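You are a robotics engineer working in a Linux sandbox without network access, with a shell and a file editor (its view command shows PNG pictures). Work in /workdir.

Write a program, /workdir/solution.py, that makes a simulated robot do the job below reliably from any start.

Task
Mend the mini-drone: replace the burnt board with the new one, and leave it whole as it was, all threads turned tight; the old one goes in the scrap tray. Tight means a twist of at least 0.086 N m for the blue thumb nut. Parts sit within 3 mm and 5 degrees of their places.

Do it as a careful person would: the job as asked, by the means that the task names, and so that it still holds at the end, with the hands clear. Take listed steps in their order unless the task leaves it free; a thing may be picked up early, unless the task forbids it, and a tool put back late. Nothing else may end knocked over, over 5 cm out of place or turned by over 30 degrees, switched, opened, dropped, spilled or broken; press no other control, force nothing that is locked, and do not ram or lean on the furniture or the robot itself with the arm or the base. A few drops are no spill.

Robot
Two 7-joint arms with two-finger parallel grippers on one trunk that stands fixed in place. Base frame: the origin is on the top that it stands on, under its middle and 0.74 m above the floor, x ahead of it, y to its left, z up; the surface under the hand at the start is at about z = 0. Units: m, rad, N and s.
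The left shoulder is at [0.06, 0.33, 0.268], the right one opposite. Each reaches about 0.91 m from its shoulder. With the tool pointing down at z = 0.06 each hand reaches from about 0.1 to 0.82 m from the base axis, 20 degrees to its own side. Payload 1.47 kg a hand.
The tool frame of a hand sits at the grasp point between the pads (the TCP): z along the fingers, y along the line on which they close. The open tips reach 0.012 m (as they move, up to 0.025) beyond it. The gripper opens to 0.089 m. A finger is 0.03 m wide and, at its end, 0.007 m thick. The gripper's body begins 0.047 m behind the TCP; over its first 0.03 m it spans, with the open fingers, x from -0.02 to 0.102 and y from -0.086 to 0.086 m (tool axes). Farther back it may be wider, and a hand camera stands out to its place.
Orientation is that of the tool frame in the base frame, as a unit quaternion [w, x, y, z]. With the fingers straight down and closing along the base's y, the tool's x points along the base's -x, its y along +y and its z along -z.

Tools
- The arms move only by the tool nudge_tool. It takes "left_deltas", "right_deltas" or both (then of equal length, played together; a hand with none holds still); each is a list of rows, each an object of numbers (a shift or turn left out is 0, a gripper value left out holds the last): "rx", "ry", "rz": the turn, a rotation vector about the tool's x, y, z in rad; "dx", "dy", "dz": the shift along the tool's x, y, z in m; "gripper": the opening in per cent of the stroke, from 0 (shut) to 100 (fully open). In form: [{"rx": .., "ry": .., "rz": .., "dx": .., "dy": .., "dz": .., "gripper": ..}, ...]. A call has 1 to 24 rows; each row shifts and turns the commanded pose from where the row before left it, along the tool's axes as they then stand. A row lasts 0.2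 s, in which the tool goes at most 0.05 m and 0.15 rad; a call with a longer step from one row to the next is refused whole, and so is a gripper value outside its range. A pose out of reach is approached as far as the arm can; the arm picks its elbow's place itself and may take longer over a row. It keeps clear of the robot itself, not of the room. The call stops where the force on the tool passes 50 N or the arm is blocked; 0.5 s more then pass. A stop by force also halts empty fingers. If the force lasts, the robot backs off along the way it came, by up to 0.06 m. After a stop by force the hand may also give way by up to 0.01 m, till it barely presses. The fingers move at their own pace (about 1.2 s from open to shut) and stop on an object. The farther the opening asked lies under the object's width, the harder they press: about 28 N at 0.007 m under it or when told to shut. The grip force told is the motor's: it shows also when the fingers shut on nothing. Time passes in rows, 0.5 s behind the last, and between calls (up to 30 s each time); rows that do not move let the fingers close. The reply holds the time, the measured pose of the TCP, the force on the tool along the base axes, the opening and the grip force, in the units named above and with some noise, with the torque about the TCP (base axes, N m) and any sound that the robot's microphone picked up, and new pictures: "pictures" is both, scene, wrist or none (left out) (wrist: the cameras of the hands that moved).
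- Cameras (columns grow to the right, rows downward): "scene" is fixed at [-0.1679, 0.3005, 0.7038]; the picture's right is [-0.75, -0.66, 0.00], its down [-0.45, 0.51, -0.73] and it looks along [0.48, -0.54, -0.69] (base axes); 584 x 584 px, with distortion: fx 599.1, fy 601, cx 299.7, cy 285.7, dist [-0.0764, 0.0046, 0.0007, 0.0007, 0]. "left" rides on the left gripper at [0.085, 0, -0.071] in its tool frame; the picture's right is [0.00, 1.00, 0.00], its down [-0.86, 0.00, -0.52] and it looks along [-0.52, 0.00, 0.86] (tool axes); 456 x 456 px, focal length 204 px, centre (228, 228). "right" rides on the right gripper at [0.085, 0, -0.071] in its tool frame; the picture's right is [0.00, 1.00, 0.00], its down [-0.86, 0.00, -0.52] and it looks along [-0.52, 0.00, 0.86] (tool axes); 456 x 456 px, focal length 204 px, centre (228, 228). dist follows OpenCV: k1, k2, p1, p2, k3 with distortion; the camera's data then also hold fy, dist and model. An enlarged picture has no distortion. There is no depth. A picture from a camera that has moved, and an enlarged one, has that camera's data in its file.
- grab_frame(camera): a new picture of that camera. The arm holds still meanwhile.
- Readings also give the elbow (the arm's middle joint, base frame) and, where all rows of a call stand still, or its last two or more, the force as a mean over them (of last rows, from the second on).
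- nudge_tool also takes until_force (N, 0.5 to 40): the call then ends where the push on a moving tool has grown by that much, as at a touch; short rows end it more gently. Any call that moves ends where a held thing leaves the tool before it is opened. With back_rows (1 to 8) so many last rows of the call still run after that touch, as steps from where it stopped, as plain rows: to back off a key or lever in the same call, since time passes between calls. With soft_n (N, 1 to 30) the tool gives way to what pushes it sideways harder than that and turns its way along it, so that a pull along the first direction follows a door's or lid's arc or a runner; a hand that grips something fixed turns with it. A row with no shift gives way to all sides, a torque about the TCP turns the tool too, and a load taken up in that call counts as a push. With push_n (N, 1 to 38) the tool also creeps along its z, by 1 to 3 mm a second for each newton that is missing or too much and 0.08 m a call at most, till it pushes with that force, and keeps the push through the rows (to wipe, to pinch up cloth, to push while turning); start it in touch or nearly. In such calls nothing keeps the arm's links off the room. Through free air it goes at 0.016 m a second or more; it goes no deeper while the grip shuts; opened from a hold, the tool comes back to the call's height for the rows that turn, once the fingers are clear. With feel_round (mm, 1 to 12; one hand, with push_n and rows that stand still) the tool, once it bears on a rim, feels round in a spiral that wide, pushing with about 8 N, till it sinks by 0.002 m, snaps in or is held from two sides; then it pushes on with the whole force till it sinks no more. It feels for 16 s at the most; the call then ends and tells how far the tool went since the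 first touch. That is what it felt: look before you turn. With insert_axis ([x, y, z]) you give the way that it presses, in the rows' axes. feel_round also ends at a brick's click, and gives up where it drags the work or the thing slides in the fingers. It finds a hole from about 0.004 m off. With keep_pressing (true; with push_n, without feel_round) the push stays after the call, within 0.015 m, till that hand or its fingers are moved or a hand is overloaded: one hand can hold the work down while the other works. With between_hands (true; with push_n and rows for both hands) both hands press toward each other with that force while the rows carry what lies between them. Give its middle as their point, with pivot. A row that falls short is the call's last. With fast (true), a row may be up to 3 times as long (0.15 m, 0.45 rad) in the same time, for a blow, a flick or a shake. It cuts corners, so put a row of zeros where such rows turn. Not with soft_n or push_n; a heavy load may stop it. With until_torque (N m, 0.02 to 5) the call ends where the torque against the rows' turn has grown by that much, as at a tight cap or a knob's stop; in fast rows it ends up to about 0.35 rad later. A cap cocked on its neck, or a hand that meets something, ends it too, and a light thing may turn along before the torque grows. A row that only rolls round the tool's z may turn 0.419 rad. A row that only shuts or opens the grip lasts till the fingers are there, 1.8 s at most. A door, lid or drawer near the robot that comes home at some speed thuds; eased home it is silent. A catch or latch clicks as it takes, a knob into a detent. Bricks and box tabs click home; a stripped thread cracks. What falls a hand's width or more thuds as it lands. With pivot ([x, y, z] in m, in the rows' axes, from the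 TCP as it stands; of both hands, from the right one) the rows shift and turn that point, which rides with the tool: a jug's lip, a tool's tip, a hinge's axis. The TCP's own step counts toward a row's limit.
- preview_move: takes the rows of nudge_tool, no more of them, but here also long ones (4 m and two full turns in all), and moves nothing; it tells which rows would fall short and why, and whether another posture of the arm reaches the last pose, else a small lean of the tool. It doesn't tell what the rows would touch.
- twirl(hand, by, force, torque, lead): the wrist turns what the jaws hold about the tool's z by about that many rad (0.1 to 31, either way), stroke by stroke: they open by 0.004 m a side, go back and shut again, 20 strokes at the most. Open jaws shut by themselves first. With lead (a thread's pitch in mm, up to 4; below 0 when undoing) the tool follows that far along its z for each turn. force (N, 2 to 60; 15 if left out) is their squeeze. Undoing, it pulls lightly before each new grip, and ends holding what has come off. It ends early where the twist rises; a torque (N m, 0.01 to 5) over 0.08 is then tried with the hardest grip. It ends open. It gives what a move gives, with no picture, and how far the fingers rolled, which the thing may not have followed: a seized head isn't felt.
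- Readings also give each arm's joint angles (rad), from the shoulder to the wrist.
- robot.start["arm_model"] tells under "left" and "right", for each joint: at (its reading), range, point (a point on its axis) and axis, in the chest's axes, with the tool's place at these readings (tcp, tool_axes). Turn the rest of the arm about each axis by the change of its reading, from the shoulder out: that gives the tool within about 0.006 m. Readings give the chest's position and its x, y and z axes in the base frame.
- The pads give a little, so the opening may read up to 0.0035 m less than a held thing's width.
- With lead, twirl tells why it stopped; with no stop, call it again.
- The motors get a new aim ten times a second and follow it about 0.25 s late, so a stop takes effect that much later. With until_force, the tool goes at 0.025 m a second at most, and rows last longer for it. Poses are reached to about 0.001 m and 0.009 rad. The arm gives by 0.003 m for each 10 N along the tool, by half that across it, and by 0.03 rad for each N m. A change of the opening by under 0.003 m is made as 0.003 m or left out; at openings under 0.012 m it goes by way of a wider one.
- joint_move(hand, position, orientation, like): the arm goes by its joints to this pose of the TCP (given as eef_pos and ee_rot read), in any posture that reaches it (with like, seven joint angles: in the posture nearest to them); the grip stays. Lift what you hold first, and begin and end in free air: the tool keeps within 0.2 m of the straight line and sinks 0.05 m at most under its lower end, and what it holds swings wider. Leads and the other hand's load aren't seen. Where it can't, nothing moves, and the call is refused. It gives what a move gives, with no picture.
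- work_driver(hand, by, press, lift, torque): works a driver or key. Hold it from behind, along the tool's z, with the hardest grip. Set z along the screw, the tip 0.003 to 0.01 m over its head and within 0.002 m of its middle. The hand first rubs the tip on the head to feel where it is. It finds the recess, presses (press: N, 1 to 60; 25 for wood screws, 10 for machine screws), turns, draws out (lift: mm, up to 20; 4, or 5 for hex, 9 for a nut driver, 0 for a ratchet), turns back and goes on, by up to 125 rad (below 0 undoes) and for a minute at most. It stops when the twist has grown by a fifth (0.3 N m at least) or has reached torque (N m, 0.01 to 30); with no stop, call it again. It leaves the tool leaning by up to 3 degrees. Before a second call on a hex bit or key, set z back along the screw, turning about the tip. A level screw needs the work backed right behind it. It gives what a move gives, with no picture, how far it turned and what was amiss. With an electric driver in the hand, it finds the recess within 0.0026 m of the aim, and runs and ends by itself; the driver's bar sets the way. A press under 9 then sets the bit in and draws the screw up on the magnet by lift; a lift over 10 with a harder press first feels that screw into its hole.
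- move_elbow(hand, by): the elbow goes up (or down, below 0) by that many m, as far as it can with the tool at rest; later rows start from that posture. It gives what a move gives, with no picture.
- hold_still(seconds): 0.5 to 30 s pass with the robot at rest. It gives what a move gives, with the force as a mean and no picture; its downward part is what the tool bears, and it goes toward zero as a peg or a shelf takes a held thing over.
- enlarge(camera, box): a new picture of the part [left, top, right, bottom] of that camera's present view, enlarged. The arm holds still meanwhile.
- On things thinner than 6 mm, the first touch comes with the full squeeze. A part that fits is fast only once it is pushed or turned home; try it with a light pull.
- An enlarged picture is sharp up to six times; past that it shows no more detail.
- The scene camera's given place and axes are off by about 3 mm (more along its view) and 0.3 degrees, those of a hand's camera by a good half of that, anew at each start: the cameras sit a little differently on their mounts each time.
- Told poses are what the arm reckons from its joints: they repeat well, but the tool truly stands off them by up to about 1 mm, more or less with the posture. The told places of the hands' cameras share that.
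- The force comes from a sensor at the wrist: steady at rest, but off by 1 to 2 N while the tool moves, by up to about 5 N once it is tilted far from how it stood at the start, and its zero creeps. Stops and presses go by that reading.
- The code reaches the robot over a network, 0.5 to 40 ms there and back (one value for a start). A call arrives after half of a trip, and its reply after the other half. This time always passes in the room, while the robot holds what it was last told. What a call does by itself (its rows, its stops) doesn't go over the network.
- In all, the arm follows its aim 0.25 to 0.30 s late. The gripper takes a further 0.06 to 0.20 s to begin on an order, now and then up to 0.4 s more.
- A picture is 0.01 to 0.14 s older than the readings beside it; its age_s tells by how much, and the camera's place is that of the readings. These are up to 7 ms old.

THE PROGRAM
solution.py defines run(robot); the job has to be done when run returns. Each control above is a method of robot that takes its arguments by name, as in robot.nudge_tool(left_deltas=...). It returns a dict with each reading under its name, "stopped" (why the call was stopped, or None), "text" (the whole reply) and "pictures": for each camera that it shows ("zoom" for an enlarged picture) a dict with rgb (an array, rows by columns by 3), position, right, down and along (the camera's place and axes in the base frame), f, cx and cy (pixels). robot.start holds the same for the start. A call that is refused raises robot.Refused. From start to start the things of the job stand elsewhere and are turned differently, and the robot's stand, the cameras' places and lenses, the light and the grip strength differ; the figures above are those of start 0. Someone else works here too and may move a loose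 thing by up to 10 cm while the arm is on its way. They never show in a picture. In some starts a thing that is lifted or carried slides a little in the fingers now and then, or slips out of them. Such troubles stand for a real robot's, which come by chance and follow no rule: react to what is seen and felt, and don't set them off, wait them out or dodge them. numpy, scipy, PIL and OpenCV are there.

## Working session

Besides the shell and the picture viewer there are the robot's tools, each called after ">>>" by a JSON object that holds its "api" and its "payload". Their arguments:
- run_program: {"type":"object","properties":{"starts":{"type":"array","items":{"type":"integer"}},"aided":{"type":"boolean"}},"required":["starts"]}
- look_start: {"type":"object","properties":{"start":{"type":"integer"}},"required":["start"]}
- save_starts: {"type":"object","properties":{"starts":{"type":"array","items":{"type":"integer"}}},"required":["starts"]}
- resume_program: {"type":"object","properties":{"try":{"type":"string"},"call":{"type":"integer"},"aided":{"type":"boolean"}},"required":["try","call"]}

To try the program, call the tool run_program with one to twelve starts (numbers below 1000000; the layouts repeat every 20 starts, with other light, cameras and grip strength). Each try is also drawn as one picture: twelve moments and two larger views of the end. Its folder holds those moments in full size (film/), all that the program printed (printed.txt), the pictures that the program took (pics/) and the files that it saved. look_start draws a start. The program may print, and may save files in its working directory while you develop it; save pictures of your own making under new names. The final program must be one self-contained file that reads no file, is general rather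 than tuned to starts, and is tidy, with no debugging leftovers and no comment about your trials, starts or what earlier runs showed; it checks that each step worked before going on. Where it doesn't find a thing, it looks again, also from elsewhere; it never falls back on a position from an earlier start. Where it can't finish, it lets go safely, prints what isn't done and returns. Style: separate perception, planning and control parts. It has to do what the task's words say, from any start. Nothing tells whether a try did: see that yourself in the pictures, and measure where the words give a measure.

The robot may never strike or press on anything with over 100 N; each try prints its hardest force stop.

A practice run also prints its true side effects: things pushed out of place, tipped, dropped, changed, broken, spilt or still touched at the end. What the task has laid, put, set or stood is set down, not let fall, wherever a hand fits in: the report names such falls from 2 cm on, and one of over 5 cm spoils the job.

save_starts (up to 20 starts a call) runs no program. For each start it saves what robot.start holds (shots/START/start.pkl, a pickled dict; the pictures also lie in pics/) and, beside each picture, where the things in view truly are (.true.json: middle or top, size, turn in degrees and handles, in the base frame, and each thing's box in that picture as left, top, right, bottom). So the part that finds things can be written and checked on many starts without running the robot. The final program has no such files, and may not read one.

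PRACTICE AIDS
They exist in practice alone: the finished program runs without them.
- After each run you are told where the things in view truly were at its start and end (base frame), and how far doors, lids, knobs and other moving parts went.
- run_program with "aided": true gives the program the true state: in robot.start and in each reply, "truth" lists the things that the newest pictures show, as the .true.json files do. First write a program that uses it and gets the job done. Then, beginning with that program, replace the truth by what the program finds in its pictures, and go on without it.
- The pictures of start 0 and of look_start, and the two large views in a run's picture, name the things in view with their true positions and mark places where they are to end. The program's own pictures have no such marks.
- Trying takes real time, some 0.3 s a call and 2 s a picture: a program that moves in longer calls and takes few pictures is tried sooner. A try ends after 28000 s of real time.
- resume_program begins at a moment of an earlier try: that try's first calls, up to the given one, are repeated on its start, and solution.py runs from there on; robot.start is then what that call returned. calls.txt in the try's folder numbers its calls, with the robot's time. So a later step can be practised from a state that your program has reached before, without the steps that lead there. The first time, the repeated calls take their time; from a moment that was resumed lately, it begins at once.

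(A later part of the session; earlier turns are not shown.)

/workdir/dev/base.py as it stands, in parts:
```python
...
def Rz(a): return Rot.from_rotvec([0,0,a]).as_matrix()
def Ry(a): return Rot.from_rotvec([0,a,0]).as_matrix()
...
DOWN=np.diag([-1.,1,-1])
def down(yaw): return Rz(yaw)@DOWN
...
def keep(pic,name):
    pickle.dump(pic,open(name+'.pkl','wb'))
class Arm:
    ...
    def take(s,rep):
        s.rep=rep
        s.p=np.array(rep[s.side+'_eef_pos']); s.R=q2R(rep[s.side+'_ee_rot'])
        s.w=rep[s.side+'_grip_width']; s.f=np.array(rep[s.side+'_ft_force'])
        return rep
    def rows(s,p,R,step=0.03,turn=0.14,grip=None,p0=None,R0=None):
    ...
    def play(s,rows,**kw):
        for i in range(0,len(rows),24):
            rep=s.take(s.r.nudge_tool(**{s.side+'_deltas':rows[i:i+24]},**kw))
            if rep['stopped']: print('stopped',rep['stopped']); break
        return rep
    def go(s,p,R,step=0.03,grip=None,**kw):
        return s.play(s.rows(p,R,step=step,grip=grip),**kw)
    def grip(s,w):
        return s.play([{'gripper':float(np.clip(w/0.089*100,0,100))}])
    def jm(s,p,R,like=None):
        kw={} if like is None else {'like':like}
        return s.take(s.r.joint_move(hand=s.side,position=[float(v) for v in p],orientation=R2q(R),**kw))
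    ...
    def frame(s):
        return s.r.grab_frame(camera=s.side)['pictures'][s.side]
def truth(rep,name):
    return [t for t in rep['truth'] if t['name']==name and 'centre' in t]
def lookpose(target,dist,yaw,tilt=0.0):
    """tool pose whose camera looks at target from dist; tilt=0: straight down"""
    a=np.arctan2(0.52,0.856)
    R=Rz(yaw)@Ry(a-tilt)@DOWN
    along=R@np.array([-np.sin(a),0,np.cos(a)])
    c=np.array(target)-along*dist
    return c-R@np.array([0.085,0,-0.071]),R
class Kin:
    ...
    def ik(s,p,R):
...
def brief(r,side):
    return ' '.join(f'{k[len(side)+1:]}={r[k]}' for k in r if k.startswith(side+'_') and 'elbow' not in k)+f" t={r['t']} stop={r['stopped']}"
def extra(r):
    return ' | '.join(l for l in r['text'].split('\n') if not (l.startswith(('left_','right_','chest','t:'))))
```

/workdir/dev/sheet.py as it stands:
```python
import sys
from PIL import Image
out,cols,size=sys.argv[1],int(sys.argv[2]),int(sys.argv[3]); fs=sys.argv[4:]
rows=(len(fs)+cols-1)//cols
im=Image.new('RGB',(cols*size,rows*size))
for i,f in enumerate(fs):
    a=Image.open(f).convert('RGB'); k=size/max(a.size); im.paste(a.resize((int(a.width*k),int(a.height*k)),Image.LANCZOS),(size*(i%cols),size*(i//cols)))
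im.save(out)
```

>>> {"api": "run_program", "payload": {"starts": [0], "aided": true}}

```text
start 0: the program ran to its end; ended at 285 s after 182 calls; force stops 0; side effects: none; picture: runs/005_start0/film.png
truly, at the start (base frame, m): ducted frame middle [0.204, -0.113, 0.03], turned -78.0 degrees; new board middle [0.353, -0.087, 0.005], turned 112.0 degrees; drone canopy middle [0.205, -0.113, 0.043], turned -78.0 degrees; blue thumb nut middle [0.174, -0.119, 0.059], turned -78.0 degrees; blue thumb nut middle [0.235, -0.106, 0.059], turned -78.0 degrees; burnt board middle [0.205, -0.113, 0.038], turned -78.0 degrees; scrap tray top [0.23, -0.3, 0.004], turned -93.0 degrees; scrap tray middle [0.23, -0.3, 0.011], turned -93.0 degrees; mini-drone leaflet middle [0.525, -0.149, 0.133], turned -94.0 degrees; lithium cell middle [0.381, 0.193, 0.041], turned -90.0 degrees; lithium cell middle [0.329, 0.193, 0.041], turned -90.0 degrees; lithium cell middle [0.381, 0.245, 0.041], turned -90.0 degrees; spares pad middle [0.23, 0.06, 0.004], turned -86.0 degrees; lithium cell middle [0.329, 0.245, 0.041], turned -90.0 degrees; cell stand middle [0.355, 0.245, 0.009], turned -90.0 degrees; lithium cell middle [0.381, 0.297, 0.041], turned -90.0 degrees
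truly, at the end (base frame, m): ducted frame middle [0.203, -0.108, 0.03], turned -64.0 degrees; new board middle [0.353, -0.087, 0.005], turned 112.0 degrees; drone canopy middle [0.204, -0.108, 0.043], turned -64.0 degrees; blue thumb nut middle [0.331, 0.049, 0.006], turned -112.0 degrees; blue thumb nut middle [0.381, 0.048, 0.006], turned -117.0 degrees; burnt board middle [0.204, -0.108, 0.038], turned -64.0 degrees; scrap tray top [0.23, -0.3, 0.004], turned -93.0 degrees; spares pad middle [0.23, 0.06, 0.004], turned -86.0 degrees; lithium cell middle [0.329, 0.193, 0.041], turned -90.0 degrees; lithium cell middle [0.381, 0.193, 0.041], turned -90.0 degrees; lithium cell middle [0.329, 0.245, 0.041], turned -90.0 degrees; red socket cap middle [0.243, 0.21, 0.014], turned -90.0 degrees; lithium cell middle [0.381, 0.245, 0.041], turned -90.0 degrees; cell stand middle [0.355, 0.245, 0.009], turned -90.0 degrees; lithium cell middle [0.329, 0.297, 0.041], turned -90.0 degrees; small parts board middle [0.215, 0.245, 0.01], turned -90.0 degrees
] 0.016 [0.3 0.4 4.1] [0.11, 0.04, -0.01] 151.8 left joints allow a turn about the tool's z of: [5.76, -0.698]
[('ducted f', [0.205, -0.114, 0.03], -71.0, 0), ('blue thu', [0.177, -0.124, 0.059], 66.0, 0), ('blue thu', [0.381, 0.048, 0.006], -117.0, 0)]
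1 0.0805 [ 0.177  -0.1246  0.0809] 0.0156 [ 0.1 -1.8  3.9] [0.06, 0.05, -0.01] 158.2 left joints allow a turn about the tool's z of: [6.283, -0.524]
2 0.0784 [ 0.1763 -0.1226  0.0782] 0.016 [ 0.7 -1.2  4.5] [0.06, 0.01, -0.01] 165.4 
3 0.0791 [ 0.1744 -0.1227  0.079 ] 0.0156 [-1.9  0.8  5.3] [0.06, 0.01, -0.01] 172.1 
4 0.0797 [ 0.177  -0.124   0.0798] 0.0156 [-0.5  0.2  5.3] [0.1, 0.02, -0.02] 179.0 
5 0.0789 [ 0.1763 -0.1233  0.079 ] 0.016 [ 0.8 -2.2  4.7] [0.09, 0.04, -0.02] 185.8 
6 0.0794 [ 0.176  -0.1219  0.0796] 0.0156 [1.3 0.2 4. ] [0.1, 0.01, -0.01] 192.3 
[('ducted f', [0.204, -0.111, 0.03], -68.0, 0), ('blue thu', [0.176, -0.122, 0.061], 171.0, 0), ('blue thu', [0.381, 0.048, 0.006], -117.0, 0)]
7 0.0800 [ 0.1754 -0.1232  0.0801] 0.016 [-0.6  2.1  5.3] [0.06, 0.04, -0.02] 199.1 
8 0.0814 [ 0.1763 -0.1236  0.0815] 0.0156 [-0.8 -1.3  3.6] [0.06, 0.02, -0.03] 205.8 
9 0.0833 [ 0.1755 -0.124   0.0835] 0.016 [-0.2  0.3  5.8] [0.11, 0.07, -0.02] 212.2 
10 0.0811 [ 0.1775 -0.1239  0.081 ] 0.0156 [ 0.8 -0.4  5.4] [0.04, 0.04, -0.02] 219.0 
11 0.0811 [ 0.1752 -0.1237  0.0815] 0.0156 [ 0.9 -1.4  5. ] [0.04, -0.02, -0.01] 225.6 
12 0.0808 [ 0.1759 -0.1226  0.081 ] 0.016 [ 0.5 -1.   3.2] [0.09, 0.04, -0.03] 232.4 
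[('ducted f', [0.203, -0.109, 0.03], -66.0, 0), ('blue thu', [0.176, -0.121, 0.062], -82.0, 0), ('blue thu', [0.381, 0.048, 0.006], -117.0, 0)]
13 0.0840 [ 0.1757 -0.1242  0.0844] 0.0156 [-1.5  1.6  6.7] [0.09, 0.07, -0.02] 239.0 
14 0.0816 [ 0.1786 -0.1239  0.0815] 0.016 [ 1.3 -1.1  5.3] [0.11, 0.02, -0.02] 245.9 
15 0.0815 [ 0.1748 -0.1232  0.0818] 0.0156 [ 0.4 -1.8  4.9] [0.02, -0.03, -0.01] 252.5 
16 0.0821 [ 0.1756 -0.1225  0.0823] 0.0156 [0.  0.7 3.8] [0.06, 0.05, -0.01] 259.0 
17 0.0846 [ 0.1768 -0.1235  0.0848] 0.016 [-1.1  1.4  4.6] [0.05, 0.05, -0.02] 265.1 
18 0.0834 [ 0.1759 -0.1251  0.0833] 0.0156 [ 0.1 -1.9  4.2] [0.04, 0.0, -0.01] 271.9 
[-0.1 -0.1  0. ] [('ducted f', [0.203, -0.108, 0.03], -64.0, 0), ('blue thu', [0.176, -0.121, 0.073], 29.0, 0), ('blue thu', [0.381, 0.048, 0.006], -117.0, 0)]
stopped stopped in row 7 (left hand): the force on the tool changed by as much as was asked; the commanded pose now lies on the row's line, as far along as the tool got
[0.3303 0.0496 0.0252]
```

```bash
cd /workdir; cat runs/005_start0/printed.txt | cut -c1-220 | head -32
```

```text
eef_pos=[0.2349, -0.1066, 0.1601] ee_rot=[0.0, 0.826, -0.564, 0.0] ft_force=[0.2, 0.1, 0.2] ft_torque=[-0.01, 0.03, 0.0] grip_width=0.0887 grasp_force=0.1 joint angles=[1.007, 0.084, 0.185, 2.149, -0.019, 0.911, 0.005] t
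0 0.0803 [ 0.2358 -0.107   0.0803] 0.0156 [ 0.4 -2.1  4.5] [0.05, 0.02, 0.01] 9.9 left joints allow a turn about the tool's z of: [6.109, -0.698]
[('ducted f', [0.205, -0.112, 0.03], -78.0, 0), ('blue thu', [0.176, -0.119, 0.059], -78.0, 0), ('blue thu', [0.237, -0.106, 0.059], 58.0, 0)]
1 0.0783 [ 0.2349 -0.106   0.0785] 0.0156 [ 0.5 -1.6  4.6] [-0.04, -0.08, 0.0] 16.4 left joints allow a turn about the tool's z of: [6.109, -0.698]
2 0.0787 [ 0.2354 -0.105   0.0788] 0.016 [0.4 0.3 3.9] [0.05, 0.01, 0.01] 23.0 
3 0.0798 [ 0.2353 -0.1066  0.0797] 0.0156 [0.  0.5 4.4] [0.07, 0.01, -0.01] 29.4 
4 0.0790 [ 0.2354 -0.1058  0.0794] 0.016 [ 0.4 -0.1  4.7] [0.02, -0.02, -0.02] 36.0 
5 0.0795 [ 0.2339 -0.1059  0.0796] 0.0156 [-0.4  1.9  5.2] [0.04, 0.0, -0.02] 43.0 
6 0.0795 [ 0.2357 -0.1068  0.0798] 0.016 [-0.5  1.1  5.6] [0.07, 0.01, -0.01] 49.8 
[('ducted f', [0.205, -0.114, 0.03], -76.0, 0), ('blue thu', [0.176, -0.122, 0.059], -76.0, 0), ('blue thu', [0.236, -0.107, 0.061], 165.0, 0)]
7 0.0794 [ 0.2354 -0.1065  0.0796] 0.0156 [ 0.1 -1.5  5.3] [-0.05, -0.05, -0.02] 56.7 
8 0.0798 [ 0.2346 -0.1062  0.0801] 0.0156 [0.8 1.8 6. ] [0.08, 0.03, -0.02] 63.5 
9 0.0802 [ 0.2355 -0.1069  0.0805] 0.016 [-0.1 -1.8  4.5] [0.04, 0.0, 0.0] 70.2 
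10 0.0797 [ 0.2348 -0.1056  0.0798] 0.0156 [ 0.  -1.8  5.1] [0.03, 0.02, -0.01] 76.8 
11 0.0803 [ 0.2343 -0.1058  0.0806] 0.016 [-0.4  1.7  5. ] [0.03, 0.01, -0.01] 83.6 
12 0.0810 [ 0.2355 -0.1066  0.0812] 0.0156 [-0.5 -1.4  3.1] [0.02, 0.04, -0.02] 90.4 
[('ducted f', [0.205, -0.115, 0.03], -73.0, 0), ('blue thu', [0.176, -0.124, 0.059], -73.0, 0), ('blue thu', [0.236, -0.106, 0.062], -89.0, 0)]
13 0.0836 [ 0.2357 -0.1076  0.0839] 0.0156 [-0.5  0.5  5.5] [-0.02, -0.06, -0.02] 96.8 
14 0.0817 [ 0.2364 -0.1055  0.0817] 0.016 [0.6 0.3 6.1] [-0.03, -0.06, -0.02] 103.7 
15 0.0819 [ 0.2342 -0.1054  0.0819] 0.0156 [0.7 0.9 4.2] [0.05, -0.01, 0.0] 110.5 
16 0.0826 [ 0.2352 -0.1059  0.0823] 0.0156 [0.2 0.9 4.2] [0.05, 0.04, -0.01] 117.1 
17 0.0825 [ 0.2353 -0.1072  0.0825] 0.016 [ 0.6 -0.2  4.4] [0.02, -0.05, -0.02] 124.0 
18 0.0824 [ 0.2346 -0.1066  0.0821] 0.0156 [ 0.3 -0.9  5. ] [-0.04, 0.03, 0.0] 130.8 
[ 0.1 -0.1 -0.2] [('ducted f', [0.204, -0.113, 0.03], -71.0, 0), ('blue thu', [0.176, -0.123, 0.059], -71.0, 0), ('blue thu', [0.235, -0.102, 0.072], 19.0, 0)]
stopped stopped in row 7 (left hand): the force on the tool changed by as much as was asked; the commanded pose now lies on the row's line, as far along as the tool got
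[0.3797 0.0495 0.0255]
eef_pos=[0.1755, -0.1232, 0.16] ee_rot=[0.0, 0.825, -0.565, 0.0] ft_force=[0.0, -0.1, 0.2] ft_torque=[0.02, 0.0, -0.01] grip_width=0.0296 grasp_force=0.0 joint angles=[1.272, 0.073, 0.049, 2.159, -0.003, 0.909, 0.124] t=
0 0.0805 [ 0.1765 -0.1231  0.0807] 0.016 [0.3 0.4 4.1] [0.11, 0.04, -0.01] 151.8 left joints allow a turn about the tool's z of: [5.76, -0.698]
[('ducted f', [0.205, -0.114, 0.03], -71.0, 0), ('blue thu', [0.177, -0.124, 0.059], 66.0, 0), ('blue thu', [0.381, 0.048, 0.006], -117.0, 0)]
1 0.0805 [ 0.177  -0.1246  0.0809] 0.0156 [ 0.1 -1.8  3.9] [0.06, 0.05, -0.01] 158.2 left joints allow a turn about the tool's z of: [6.283, -0.524]
2 0.0784 [ 0.1763 -0.1226  0.0782] 0.016 [ 0.7 -1.2  4.5] [0.06, 0.01, -0.01] 165.4 
3 0.0791 [ 0.1744 -0.1227  0.079 ] 0.0156 [-1.9  0.8  5.3] [0.06, 0.01, -0.01] 172.1 
```

```bash
cd /workdir; cat >> dev/base.py <<'EOF'
import time
def tr(A,*names):
    r=A.r.grab_frame(camera='scene'); 
    return [(t['name'][:8],t['centre'],t['yaw'],t['tilt']) for n in names for t in truth(r,n)]
CT=np.array([0.085,0,-0.071]); CA=np.arctan2(0.517,0.856)
CR=np.array([[0,1,0],[-np.cos(CA),0,-np.sin(CA)],[-np.sin(CA),0,np.cos(CA)]])
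def shot(A,P,field,name):
    c=CR@(A.R.T@(np.array(P)-A.p)-CT); u=228+203.5*c[:2]/c[2]; h=max(38,203.5*field/2/c[2])
    u=np.clip(u,h,456-h)
    r=A.r.enlarge(camera=A.side,box=[int(u[0]-h),int(u[1]-h),int(u[0]-h)+int(2*h),int(u[1]-h)+int(2*h)]); A.take(r)
    z=r['pictures']['zoom']; z['tool']=(A.p,A.R); z['truth']=r.get('truth'); z['w']=A.w; keep(z,name); return z
def fine(A,p,R,step=0.03):
    A.play(A.rows(p,R,step=step)+[{}]); 
    if np.linalg.norm(A.p-p)>0.0003: A.play(A.rows(p,R)+[{}])
def force(A):
    r=A.take(A.r.hold_still(seconds=0.5)); return r.get(A.side+'_mean force',A.f)
EOF
cat > dev/e5.py <<'EOF'
def run(robot):
    np.set_printoptions(precision=4,suppress=True,linewidth=150)
    A=Arm(robot,'left'); K=Kin(robot.start,'left'); t0=time.time()
    def T(s): print('[%s wall %.0f sim %.0f]'%(s,time.time()-t0,A.rep['t']))
    d=np.array([0.204,-0.108,0.053]); ya=np.radians(26)+np.pi
    A.grip(0.065)
    for i,y in enumerate((ya-1.4,ya,ya+1.2)):
        A.go(d+[0,0,0.07],down(y)); A.play([{}]); shot(A,d,0.11,f'can{i}')
    T('views')
    fine(A,d+[0,0,0.04],down(ya)); fine(A,np.array([d[0],d[1],0.039+0.0235]),down(ya),step=0.01)
    print('f0',force(A)); A.grip(0); print(A.w,A.p,force(A))
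    for h in (0.002,0.003,0.01,0.025):
        A.play([{'dz':-h/3}]*3); print(h,A.p,force(A))
    shot(A,A.p-[0,0,0.012],0.11,'canheld'); A.frame()
    s=np.array([0.37,-0.01,0]); A.go(A.p+[0,0,0.03],A.R); A.go(s+[0,0,0.13],down(np.pi/2)); A.go(s+[0,0,0.04],A.R)
    A.go(s+[0,0,0.02],A.R,step=0.003,until_force=3); print(A.p); A.grip(0.06); A.go(s+[0,0,0.13],A.R)
    T('canopy'); print(tr(A,'ducted frame','drone canopy','burnt board'))
    d[2]=0.04
    for i,y in enumerate((ya-1.4,ya)):
        A.go(d+[0,0,0.06],down(y)); A.play([{}]); shot(A,d,0.09,f'burnt{i}')
    p,R=lookpose(d,0.16,ya); A.go(p,R); shot(A,d,0.09,'burnt2')
    A.go(d+[0,0,0.06],down(ya)); A.grip(0.05)
    fine(A,np.array([d[0],d[1],0.0345+0.0246]),down(ya),step=0.01); print('f0',force(A)); A.grip(0); print(A.w,A.p,force(A))
    shot(A,d,0.07,'burntgrip')
    for h in (0.001,0.001,0.002,0.003,0.01):
        A.play([{'dz':-h/2}]*2); print(h,A.p,force(A))
    print(tr(A,'ducted frame','burnt board')); shot(A,A.p-[0,0,0.02],0.1,'burntheld'); T('pull')
EOF
cat dev/base.py dev/e5.py > solution.py
```

```text
(no output)
```

>>> {"api": "resume_program", "payload": {"try": "005_start0", "call": 182, "aided": true}}

```text
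start 0: the program crashed; ended at 289 s after 4 calls; force stops 0; side effects: none; picture: runs/006_start0/film.png
truly, at the start (base frame, m): ducted frame middle [0.204, -0.113, 0.03], turned -78.0 degrees; new board middle [0.353, -0.087, 0.005], turned 112.0 degrees; drone canopy middle [0.205, -0.113, 0.043], turned -78.0 degrees; blue thumb nut middle [0.174, -0.119, 0.059], turned -78.0 degrees; blue thumb nut middle [0.235, -0.106, 0.059], turned -78.0 degrees; burnt board middle [0.205, -0.113, 0.038], turned -78.0 degrees; scrap tray top [0.23, -0.3, 0.004], turned -93.0 degrees; scrap tray middle [0.23, -0.3, 0.011], turned -93.0 degrees; mini-drone leaflet middle [0.525, -0.149, 0.133], turned -94.0 degrees; lithium cell middle [0.381, 0.193, 0.041], turned -90.0 degrees; lithium cell middle [0.329, 0.193, 0.041], turned -90.0 degrees; lithium cell middle [0.381, 0.245, 0.041], turned -90.0 degrees; spares pad middle [0.23, 0.06, 0.004], turned -86.0 degrees; lithium cell middle [0.329, 0.245, 0.041], turned -90.0 degrees; cell stand middle [0.355, 0.245, 0.009], turned -90.0 degrees; lithium cell middle [0.381, 0.297, 0.041], turned -90.0 degrees
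truly, at the end (base frame, m): ducted frame middle [0.203, -0.108, 0.03], turned -64.0 degrees; new board middle [0.353, -0.087, 0.005], turned 112.0 degrees; drone canopy middle [0.204, -0.108, 0.043], turned -64.0 degrees; blue thumb nut middle [0.331, 0.049, 0.006], turned -112.0 degrees; blue thumb nut middle [0.381, 0.048, 0.006], turned -117.0 degrees; burnt board middle [0.204, -0.108, 0.038], turned -64.0 degrees; scrap tray top [0.23, -0.3, 0.004], turned -93.0 degrees; spares pad middle [0.23, 0.06, 0.004], turned -86.0 degrees; scrap tray middle [0.23, -0.3, 0.011], turned -93.0 degrees; mini-drone leaflet middle [0.525, -0.149, 0.133], turned -94.0 degrees; lithium cell middle [0.329, 0.193, 0.041], turned -90.0 degrees; lithium cell middle [0.381, 0.193, 0.041], turned -90.0 degrees; small parts board middle [0.215, 0.245, 0.01], turned -90.0 degrees; lithium cell middle [0.329, 0.245, 0.041], turned -90.0 degrees; cell stand middle [0.355, 0.245, 0.009], turned -90.0 degrees; lithium cell middle [0.381, 0.245, 0.041], turned -90.0 degrees
Traceback (most recent call last):
  File "solution.py", line 114, in run
    A.go(d+[0,0,0.07],down(y)); A.play([{}]); shot(A,d,0.11,f'can{i}')
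                                              ~~~~^^^^^^^^^^^^^^^^^^^^
  File "solution.py", line 100, in shot
    r=A.r.enlarge(camera=A.side,box=[int(u[0]-h),int(u[1]-h),int(u[0]-h)+int(2*h),int(u[1]-h)+int(2*h)]); A.take(r)
                                                                                                          ~~~~~~^^^
  File "solution.py", line 20, in take
    s.p=np.array(rep[s.side+'_eef_pos']); s.R=q2R(rep[s.side+'_ee_rot'])
                 ~~~^^^^^^^^^^^^^^^^^^^
KeyError: 'left_eef_pos'
```

```bash
cd /workdir; ls runs/006_start0/ runs/006_start0/pics
```

```text
runs/006_start0/:
calls.txt
film
film.png
pics
printed.txt
solution.py

runs/006_start0/pics:
217_scene.json
217_scene.png
221_zoom.json
221_zoom.png
```

```bash
cd /workdir; sed -i 's/+int(2\*h)\]); A.take(r)/+int(2*h)])/' dev/base.py; cat dev/base.py dev/e5.py > solution.py
```

```text
(no output)
```

>>> {"api": "resume_program", "payload": {"try": "005_start0", "call": 182, "aided": true}}

```text
start 0: the program ran to its end; ended at 350 s after 62 calls; force stops 0; side effects: whoop burnt is still touched; picture: runs/007_start0/film.png
truly, at the start (base frame, m): ducted frame middle [0.204, -0.113, 0.03], turned -78.0 degrees; new board middle [0.353, -0.087, 0.005], turned 112.0 degrees; drone canopy middle [0.205, -0.113, 0.043], turned -78.0 degrees; blue thumb nut middle [0.174, -0.119, 0.059], turned -78.0 degrees; blue thumb nut middle [0.235, -0.106, 0.059], turned -78.0 degrees; burnt board middle [0.205, -0.113, 0.038], turned -78.0 degrees; scrap tray top [0.23, -0.3, 0.004], turned -93.0 degrees; scrap tray middle [0.23, -0.3, 0.011], turned -93.0 degrees; mini-drone leaflet middle [0.525, -0.149, 0.133], turned -94.0 degrees; lithium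 cell middle [0.381, 0.193, 0.041], turned -90.0 degrees; lithium cell middle [0.329, 0.193, 0.041], turned -90.0 degrees; lithium cell middle [0.381, 0.245, 0.041], turned -90.0 degrees; spares pad middle [0.23, 0.06, 0.004], turned -86.0 degrees; lithium cell middle [0.329, 0.245, 0.041], turned -90.0 degrees; cell stand middle [0.355, 0.245, 0.009], turned -90.0 degrees; lithium cell middle [0.381, 0.297, 0.041], turned -90.0 degrees
truly, at the end (base frame, m): ducted frame middle [0.203, -0.108, 0.03], turned -64.0 degrees; new board middle [0.353, -0.087, 0.005], turned 112.0 degrees; drone canopy middle [0.37, -0.011, 0.01], turned -180.0 degrees; blue thumb nut middle [0.331, 0.049, 0.006], turned -112.0 degrees; blue thumb nut middle [0.381, 0.048, 0.006], turned -117.0 degrees; burnt board middle [0.204, -0.108, 0.055], turned -64.0 degrees; scrap tray top [0.23, -0.3, 0.004], turned -93.0 degrees; spares pad middle [0.23, 0.06, 0.004], turned -86.0 degrees; scrap tray middle [0.23, -0.3, 0.011], turned -93.0 degrees; mini-drone leaflet middle [0.525, -0.149, 0.133], turned -94.0 degrees; lithium cell middle [0.329, 0.193, 0.041], turned -90.0 degrees; lithium cell middle [0.381, 0.193, 0.041], turned -90.0 degrees; cell stand middle [0.355, 0.245, 0.009], turned -90.0 degrees
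[views wall 14 sim 296]
f0 [0.11, -0.26, 0.2]
0.0452 [ 0.2036 -0.108   0.0624] [0.14, -0.31, 0.4]
0.002 [ 0.2037 -0.1079  0.0644] [0.09, -0.17, -0.25]
0.003 [ 0.2036 -0.1081  0.0676] [0.1, -0.17, -0.25]
0.01 [ 0.2041 -0.1083  0.0773] [0.05, -0.17, -0.29]
0.025 [ 0.2038 -0.1083  0.1023] [0.0, -0.06, -0.23]
stopped stopped in row 6 (left hand): the force on the tool changed by as much as was asked; the commanded pose now lies on the row's line, as far along as the tool got
[ 0.3699 -0.0108  0.0296]
[canopy wall 58 sim 325]
[('ducted f', [0.203, -0.108, 0.03], -64.0, 0), ('drone ca', [0.37, -0.011, 0.01], -180.0, 0), ('burnt bo', [0.204, -0.108, 0.038], -64.0, 0)]
f0 [0.04, -0.22, 0.08]
0.0343 [ 0.2045 -0.1081  0.0593] [0.15, -0.26, 0.25]
0.001 [ 0.2045 -0.1081  0.0601] [0.11, -0.14, 0.11]
0.001 [ 0.2047 -0.1082  0.0613] [0.1, -0.2, -0.03]
0.002 [ 0.2045 -0.1081  0.0633] [0.04, -0.23, -0.06]
0.003 [ 0.2044 -0.1081  0.0668] [0.03, -0.09, -0.06]
0.01 [ 0.2044 -0.1076  0.0766] [0.23, -0.32, -0.15]
[('ducted f', [0.203, -0.108, 0.03], -64.0, 0), ('burnt bo', [0.204, -0.108, 0.055], -64.0, 0)]
[pull wall 97 sim 350]
```

```bash
cd /workdir; ls runs/007_start0/ runs/007_start0/pics | grep -v json
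```

```text
runs/007_start0/:
burnt0.pkl
burnt1.pkl
burnt2.pkl
burntgrip.pkl
burntheld.pkl
calls.txt
can0.pkl
can1.pkl
can2.pkl
canheld.pkl
film
film.png
pics
printed.txt
solution.py

runs/007_start0/pics:
218_scene.png
222_zoom.png
225_zoom.png
228_zoom.png
245_zoom.png
246_left.png
254_scene.png
257_zoom.png
260_zoom.png
262_zoom.png
270_zoom.png
282_scene.png
283_zoom.png
```

```bash
cd /workdir; P=runs/007_start0/pics; python3 dev/sheet.py view/b.png 3 456 $P/225_zoom.png $P/245_zoom.png $P/260_zoom.png $P/262_zoom.png $P/270_zoom.png $P/283_zoom.png
```

```text
(no output)
```

View /workdir/view/b.png

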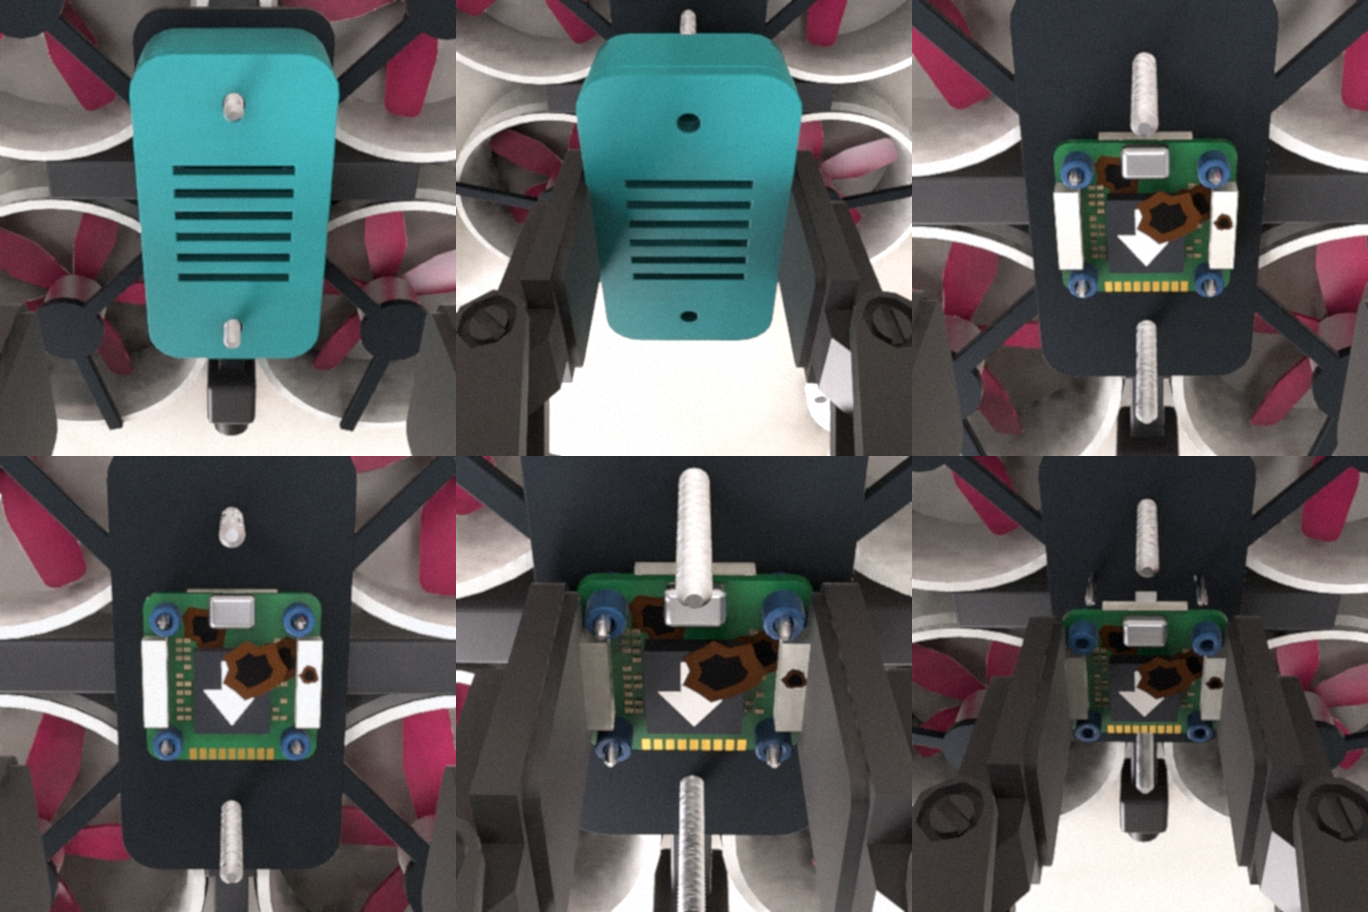

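```bash
cd /workdir; tail -2 runs/007_start0/calls.txt; cat > dev/e6.py <<'EOF'
def run(robot):
    np.set_printoptions(precision=4,suppress=True,linewidth=150)
    A=Arm(robot,'left'); K=Kin(robot.start,'left'); t0=time.time()
    def T(s): print('[%s wall %.0f sim %.0f]'%(s,time.time()-t0,A.rep['t']))
    d=np.array([0.2044,-0.108,0.04]); ya=np.radians(26)+np.pi; seat=np.array([0.2045,-0.1081,0.0593])
    A.go(A.p+[0,0,0.04],A.R); s=np.array([0.23,-0.3,0])
    A.go(s+[0,0,0.11],down(np.pi)); print(brief(A.rep,'left')); A.go(s+[0,0,0.04],A.R); A.go(s+[0,0,0.02],A.R,step=0.003,until_force=3); print(A.p)
    A.grip(0.046); A.go(s+[0,0,0.12],A.R); shot(A,s,0.14,'tray'); T('tray')
    for i,y in enumerate((ya-1.5,ya,ya+1.2)):
        A.go(d+[0,0,0.06],down(y)); A.play([{}]); shot(A,d,0.09,f'bare{i}')
    A.go(d+[0,0,0.1],down(ya)); p,R=lookpose(d,0.16,ya); A.go(p,R);A.play([{}]); shot(A,d,0.09,'bare3'); T('bare')
    b=np.array([0.353,-0.087,0.005]); yb=np.radians(112+90-180)+np.pi
    A.go(b+[0,0,0.13],down(yb-1.5))
    for i,y in enumerate((yb-1.5,yb-0.7,yb)):
        A.go(b+[0,0,0.07],down(y)); A.play([{}]); shot(A,b,0.06,f'new{i}')
    p,R=lookpose(b,0.16,yb-1.5); A.go(p,R);A.play([{}]); shot(A,b,0.06,'new3')
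    for k,n in enumerate(([0.331,0.049,0.012],[0.381,0.048,0.012])):
        A.go(np.array(n)+[0,0,0.09],down(np.pi/2+k)); A.play([{}]); shot(A,n,0.05,f'nut{k}')
    n=np.array([0.37,-0.011,0.02]); A.go(n+[0,0,0.08],down(np.pi/2)); A.play([{}]); shot(A,n,0.11,f'canpark')
    A.go(b+[0,0,0.12],down(np.pi/2)); T('end')
    for rows in ([{'rz':0.419}],[{'rz':1.2}],[{'rz':0.45}]):
        try: A.play(rows*3,fast=True); print('fast ok',rows,A.rep['t'])
        except robot.Refused as e: print(e)
    A.play([{'rz':-0.419}]*6); T('x')
EOF
cat dev/base.py dev/e6.py > solution.py
```

```text
243 350.1 s grab_frame
244 350.1 s enlarge
```

```bash
cd /workdir; sed -i 's/yb=np.radians(112+90-180)+np.pi/yb=np.radians(22)/; s/yb-1.5/yb+1.5/g; s/yb-0.7/yb+0.7/' dev/e6.py; cat dev/base.py dev/e6.py > solution.py
```

```text
(no output)
```

>>> {"api": "resume_program", "payload": {"try": "007_start0", "call": 244, "aided": true}}

```text
start 0: the program ran to its end; ended at 400 s after 47 calls; force stops 0; side effects: none; picture: runs/008_start0/film.png
truly, at the start (base frame, m): ducted frame middle [0.204, -0.113, 0.03], turned -78.0 degrees; new board middle [0.353, -0.087, 0.005], turned 112.0 degrees; drone canopy middle [0.205, -0.113, 0.043], turned -78.0 degrees; blue thumb nut middle [0.174, -0.119, 0.059], turned -78.0 degrees; blue thumb nut middle [0.235, -0.106, 0.059], turned -78.0 degrees; burnt board middle [0.205, -0.113, 0.038], turned -78.0 degrees; scrap tray top [0.23, -0.3, 0.004], turned -93.0 degrees; scrap tray middle [0.23, -0.3, 0.011], turned -93.0 degrees; mini-drone leaflet middle [0.525, -0.149, 0.133], turned -94.0 degrees; lithium cell middle [0.381, 0.193, 0.041], turned -90.0 degrees; lithium cell middle [0.329, 0.193,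 0.041], turned -90.0 degrees; lithium cell middle [0.381, 0.245, 0.041], turned -90.0 degrees; spares pad middle [0.23, 0.06, 0.004], turned -86.0 degrees; lithium cell middle [0.329, 0.245, 0.041], turned -90.0 degrees; cell stand middle [0.355, 0.245, 0.009], turned -90.0 degrees; lithium cell middle [0.381, 0.297, 0.041], turned -90.0 degrees
truly, at the end (base frame, m): ducted frame middle [0.203, -0.108, 0.03], turned -64.0 degrees; new board middle [0.353, -0.087, 0.005], turned 112.0 degrees; drone canopy middle [0.37, -0.011, 0.01], turned -180.0 degrees; blue thumb nut middle [0.331, 0.049, 0.006], turned -112.0 degrees; blue thumb nut middle [0.381, 0.048, 0.006], turned -117.0 degrees; burnt board middle [0.229, -0.299, 0.009], turned -83.0 degrees; scrap tray top [0.23, -0.3, 0.004], turned -93.0 degrees; mini-drone leaflet middle [0.525, -0.149, 0.133], turned -94.0 degrees; spares pad middle [0.23, 0.06, 0.004], turned -86.0 degrees; scrap tray middle [0.23, -0.3, 0.011], turned -93.0 degrees; lithium cell middle [0.381, 0.193, 0.041], turned -90.0 degrees; red socket cap middle [0.243, 0.21, 0.014], turned -90.0 degrees; lithium cell middle [0.381, 0.245, 0.041], turned -90.0 degrees; cell stand middle [0.355, 0.245, 0.009], turned -90.0 degrees; small parts board middle [0.215, 0.245, 0.01], turned -90.0 degrees; purple fuse middle [0.243, 0.28, 0.024], turned -90.0 degrees
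eef_pos=[0.223, -0.2466, 0.1119] ee_rot=[-0.001, 0.998, 0.064, 0.002] ft_force=[0.1, 0.0, 0.0] ft_torque=[0.02, 0.04, 0.0] grip_width=0.0343 grasp_force=27.8 joint angles=[1.182, 0.555, 0.14, 1.625, -0.094, 0.97, 1.482] t=352.9 stop=None
stopped stopped in row 5 (left hand): the force on the tool changed by as much as was asked; the commanded pose now lies on the row's line, as far along as the tool got
[ 0.2292 -0.2999  0.0303]
[tray wall 13 sim 358]
[bare wall 32 sim 372]
[end wall 64 sim 396]
fast ok [{'rz': 0.419}] 396.9
row 1 steps farther than a row can; nothing moved
fast ok [{'rz': 0.45}] 398.1
[x wall 70 sim 400]
```

```bash
cd /workdir; P=runs/008_start0/pics; ls $P | grep -v json; python3 dev/sheet.py view/b.png 4 380 $P/*zoom.png
```

```text
284_zoom.png
292_zoom.png
295_zoom.png
298_zoom.png
301_zoom.png
305_zoom.png
310_zoom.png
313_zoom.png
316_zoom.png
319_zoom.png
322_zoom.png
325_zoom.png
328_zoom.png
```

View /workdir/view/b.png

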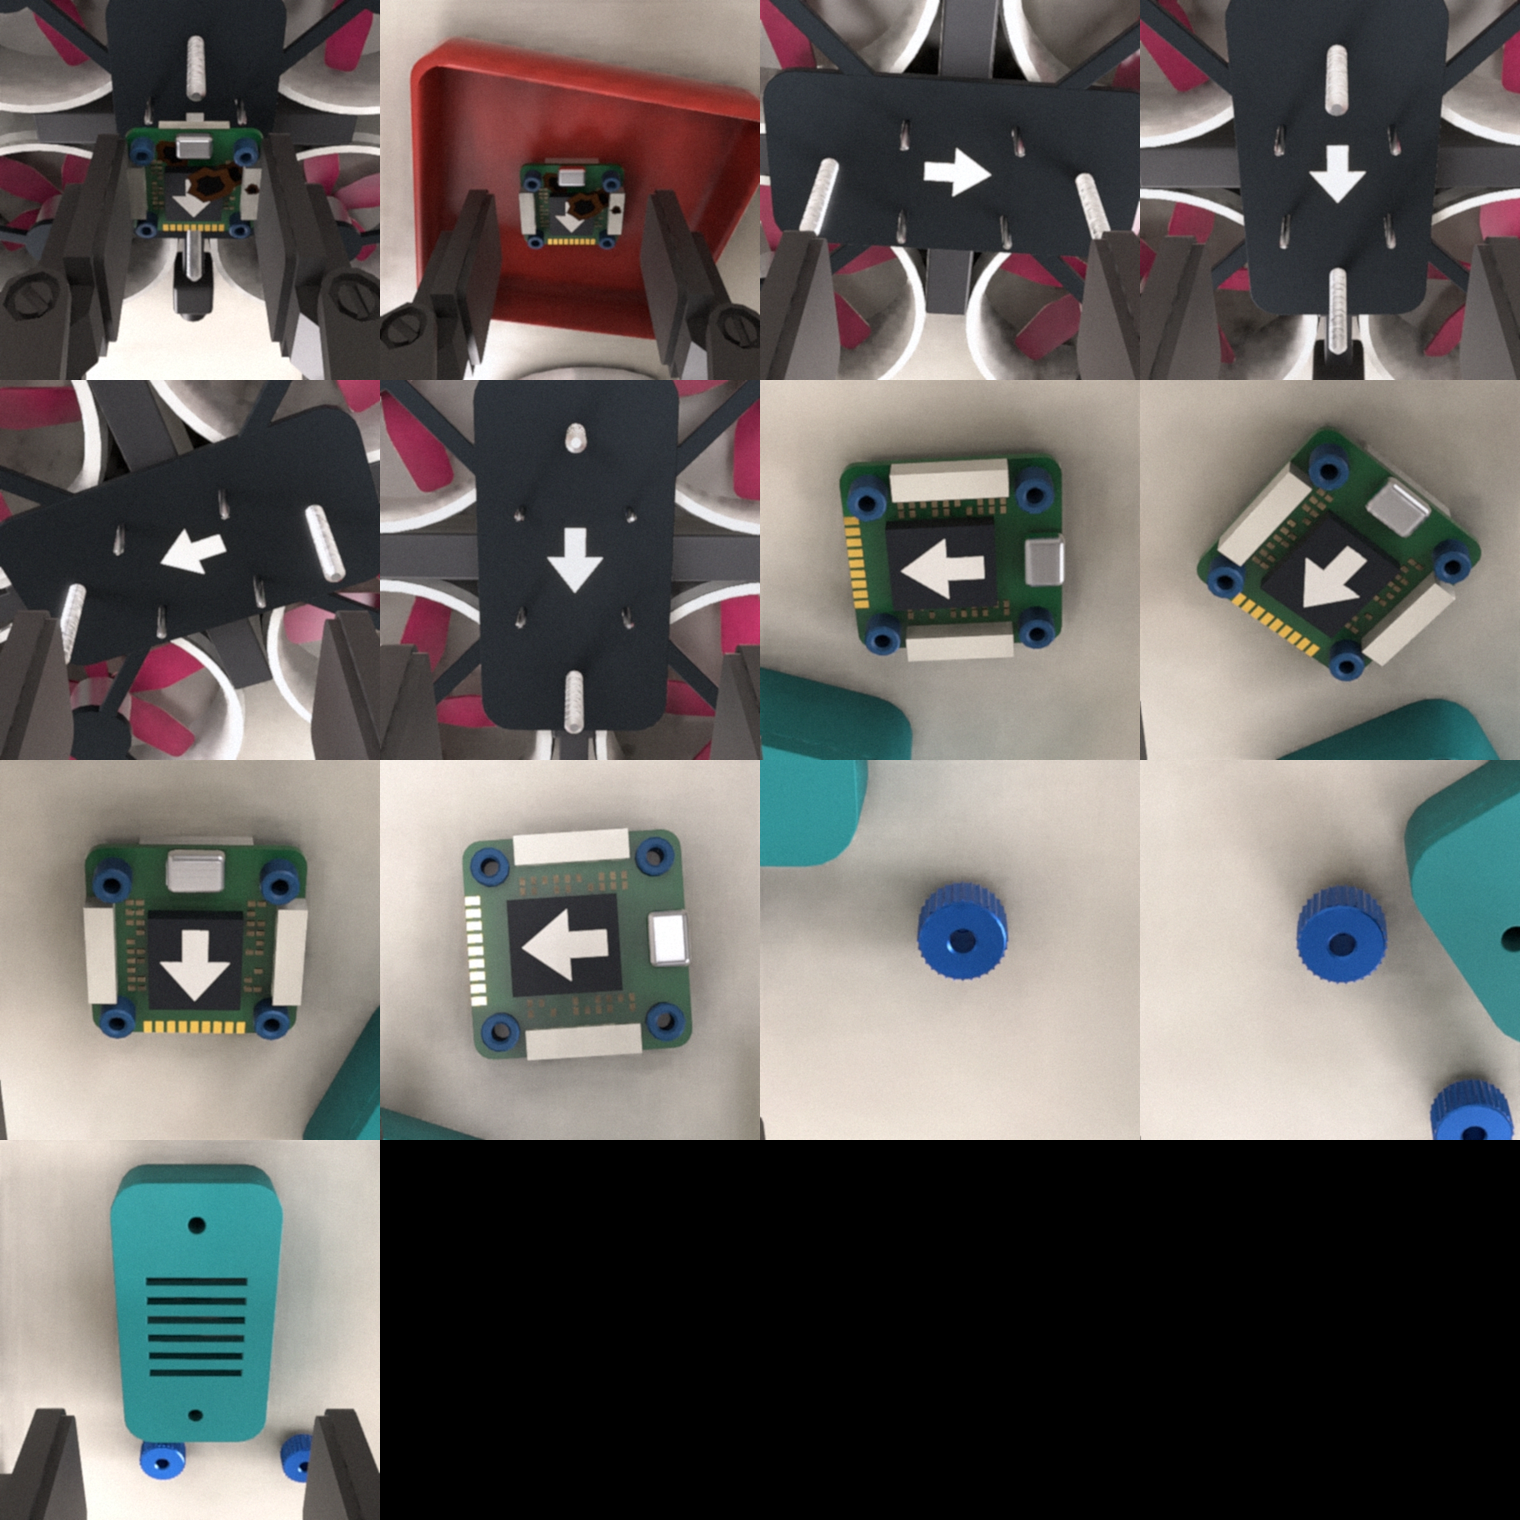

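```bash
cd /workdir; cat > dev/e7.py <<'EOF'
def goy(A,p,yaw):
    y0=np.arctan2(-A.R[0,1],A.R[1,1]); y0=(y0+1.1)%(2*np.pi)-1.1
    n=int(abs(yaw-y0)/1.5)+1; rows=[]; p0,R0=A.p,A.R; P=A.p
    for i in range(1,n+1):
        p1=P+(np.array(p)-P)*i/n; R1=down(y0+(yaw-y0)*i/n)
        rows+=A.rows(p1,R1,step=0.04,turn=0.149 if np.linalg.norm(np.array(p)-P)>0 else 0.149,p0=p0,R0=R0); p0,R0=p1,R1
    r=A.play(rows+[{}])
    if np.linalg.norm(A.p-p)>0.003: print('short',p,A.p,extra(r))
def run(robot):
    np.set_printoptions(precision=4,suppress=True,linewidth=150)
    A=Arm(robot,'left'); K=Kin(robot.start,'left'); B=Arm(robot,'right'); KB=Kin(robot.start,'right'); t0=time.time()
    print('wall',t0%10000)
    p=np.array([0.36,-0.36,0.58]); R=down(-0.5)
    r=B.jm(p,R,like=list(KB.ik(p,R)[0])); print(brief(r,'right'))
    A.go([A.p[0],A.p[1],0.33],A.R)
    T={}
    for i,(p,y) in enumerate((([0.30,-0.05,0.33],np.pi/2),([0.33,-0.08,0.33],np.pi))):
        goy(A,p,y)
        r=robot.grab_frame(camera='left'); z=r['pictures']['left']; z['tool']=(A.p,A.R); z['truth']=r['truth']; keep(z,f'wide{i}')
        for t in r['truth']: 
            if 'centre' in t: T[t['name']]=t
        if i==1:
            for j,box in enumerate(([0,40,256,296],[200,40,456,296])):
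                z=robot.enlarge(camera='left',box=box)['pictures']['zoom']; z['tool']=(A.p,A.R); keep(z,f'tile{j}')
    r=robot.grab_frame(camera='scene'); z=r['pictures']['scene']; z['truth']=r['truth']; keep(z,'scene')
    d=np.array(T['drone canopy']['centre']); d[2]=0.055; ya=np.radians(T['drone canopy']['yaw']+90)
    goy(A,d+[0,0,0.15],ya+np.pi); goy(A,d+[0,0,0.07],ya+np.pi)
    for i in range(3):
        if i: A.play([{'rz':0.3927}]*4+[{}]*2)
        shot(A,d,0.11,f'cal{i}')
    n=d-0.031*np.array([np.cos(ya),np.sin(ya),0]); goy(A,n+[0,0,0.05],2.0)
    for s in (1,-1):
        r=robot.preview_move(left_deltas=[{'rz':s*0.2}]*15); print(s,{k:v for k,v in r.items() if k!='text'},r['text'][-500:])
    b=np.array(T['new board']['centre']); 
    goy(A,A.p+[0,0,0.06],2.0)
    yb=np.arctan2(b[1],b[0])+np.pi if np.hypot(*b[:2])<0.2 else (0.3 if b[0]>0.3 else np.pi/2)
    P=b+[0,0,0.11]
    if np.hypot(*b[:2])<0.13: P[:2]=b[:2]/np.hypot(*b[:2])*0.13
    goy(A,[P[0],P[1],0.16],yb); goy(A,P,yb); shot(A,b,0.07,'new0'); 
    A.play([{'rz':0.3}]*2+[{}]*2); shot(A,b,0.07,'new1')
    if np.hypot(*b[:2])<0.15:
        A.grip(0.046)
        for tilt in (0,0.3,0.6):
            R=Rz(np.radians(T['new board']['yaw']+90)%np.pi+np.pi/2)@Ry(-tilt)@DOWN
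            rows=A.rows(b+[0,0,0.005]-R[:,2]*0.08,R,step=0.2,turn=0.5)+[{'dz':0.015}]*4
            r=robot.preview_move(left_deltas=rows); print(tilt,R[:,2],len(rows),r['text'][-400:])
    print('wall',time.time()%10000)
EOF
cat dev/base.py dev/e7.py > solution.py
```

```text
(no output)
```

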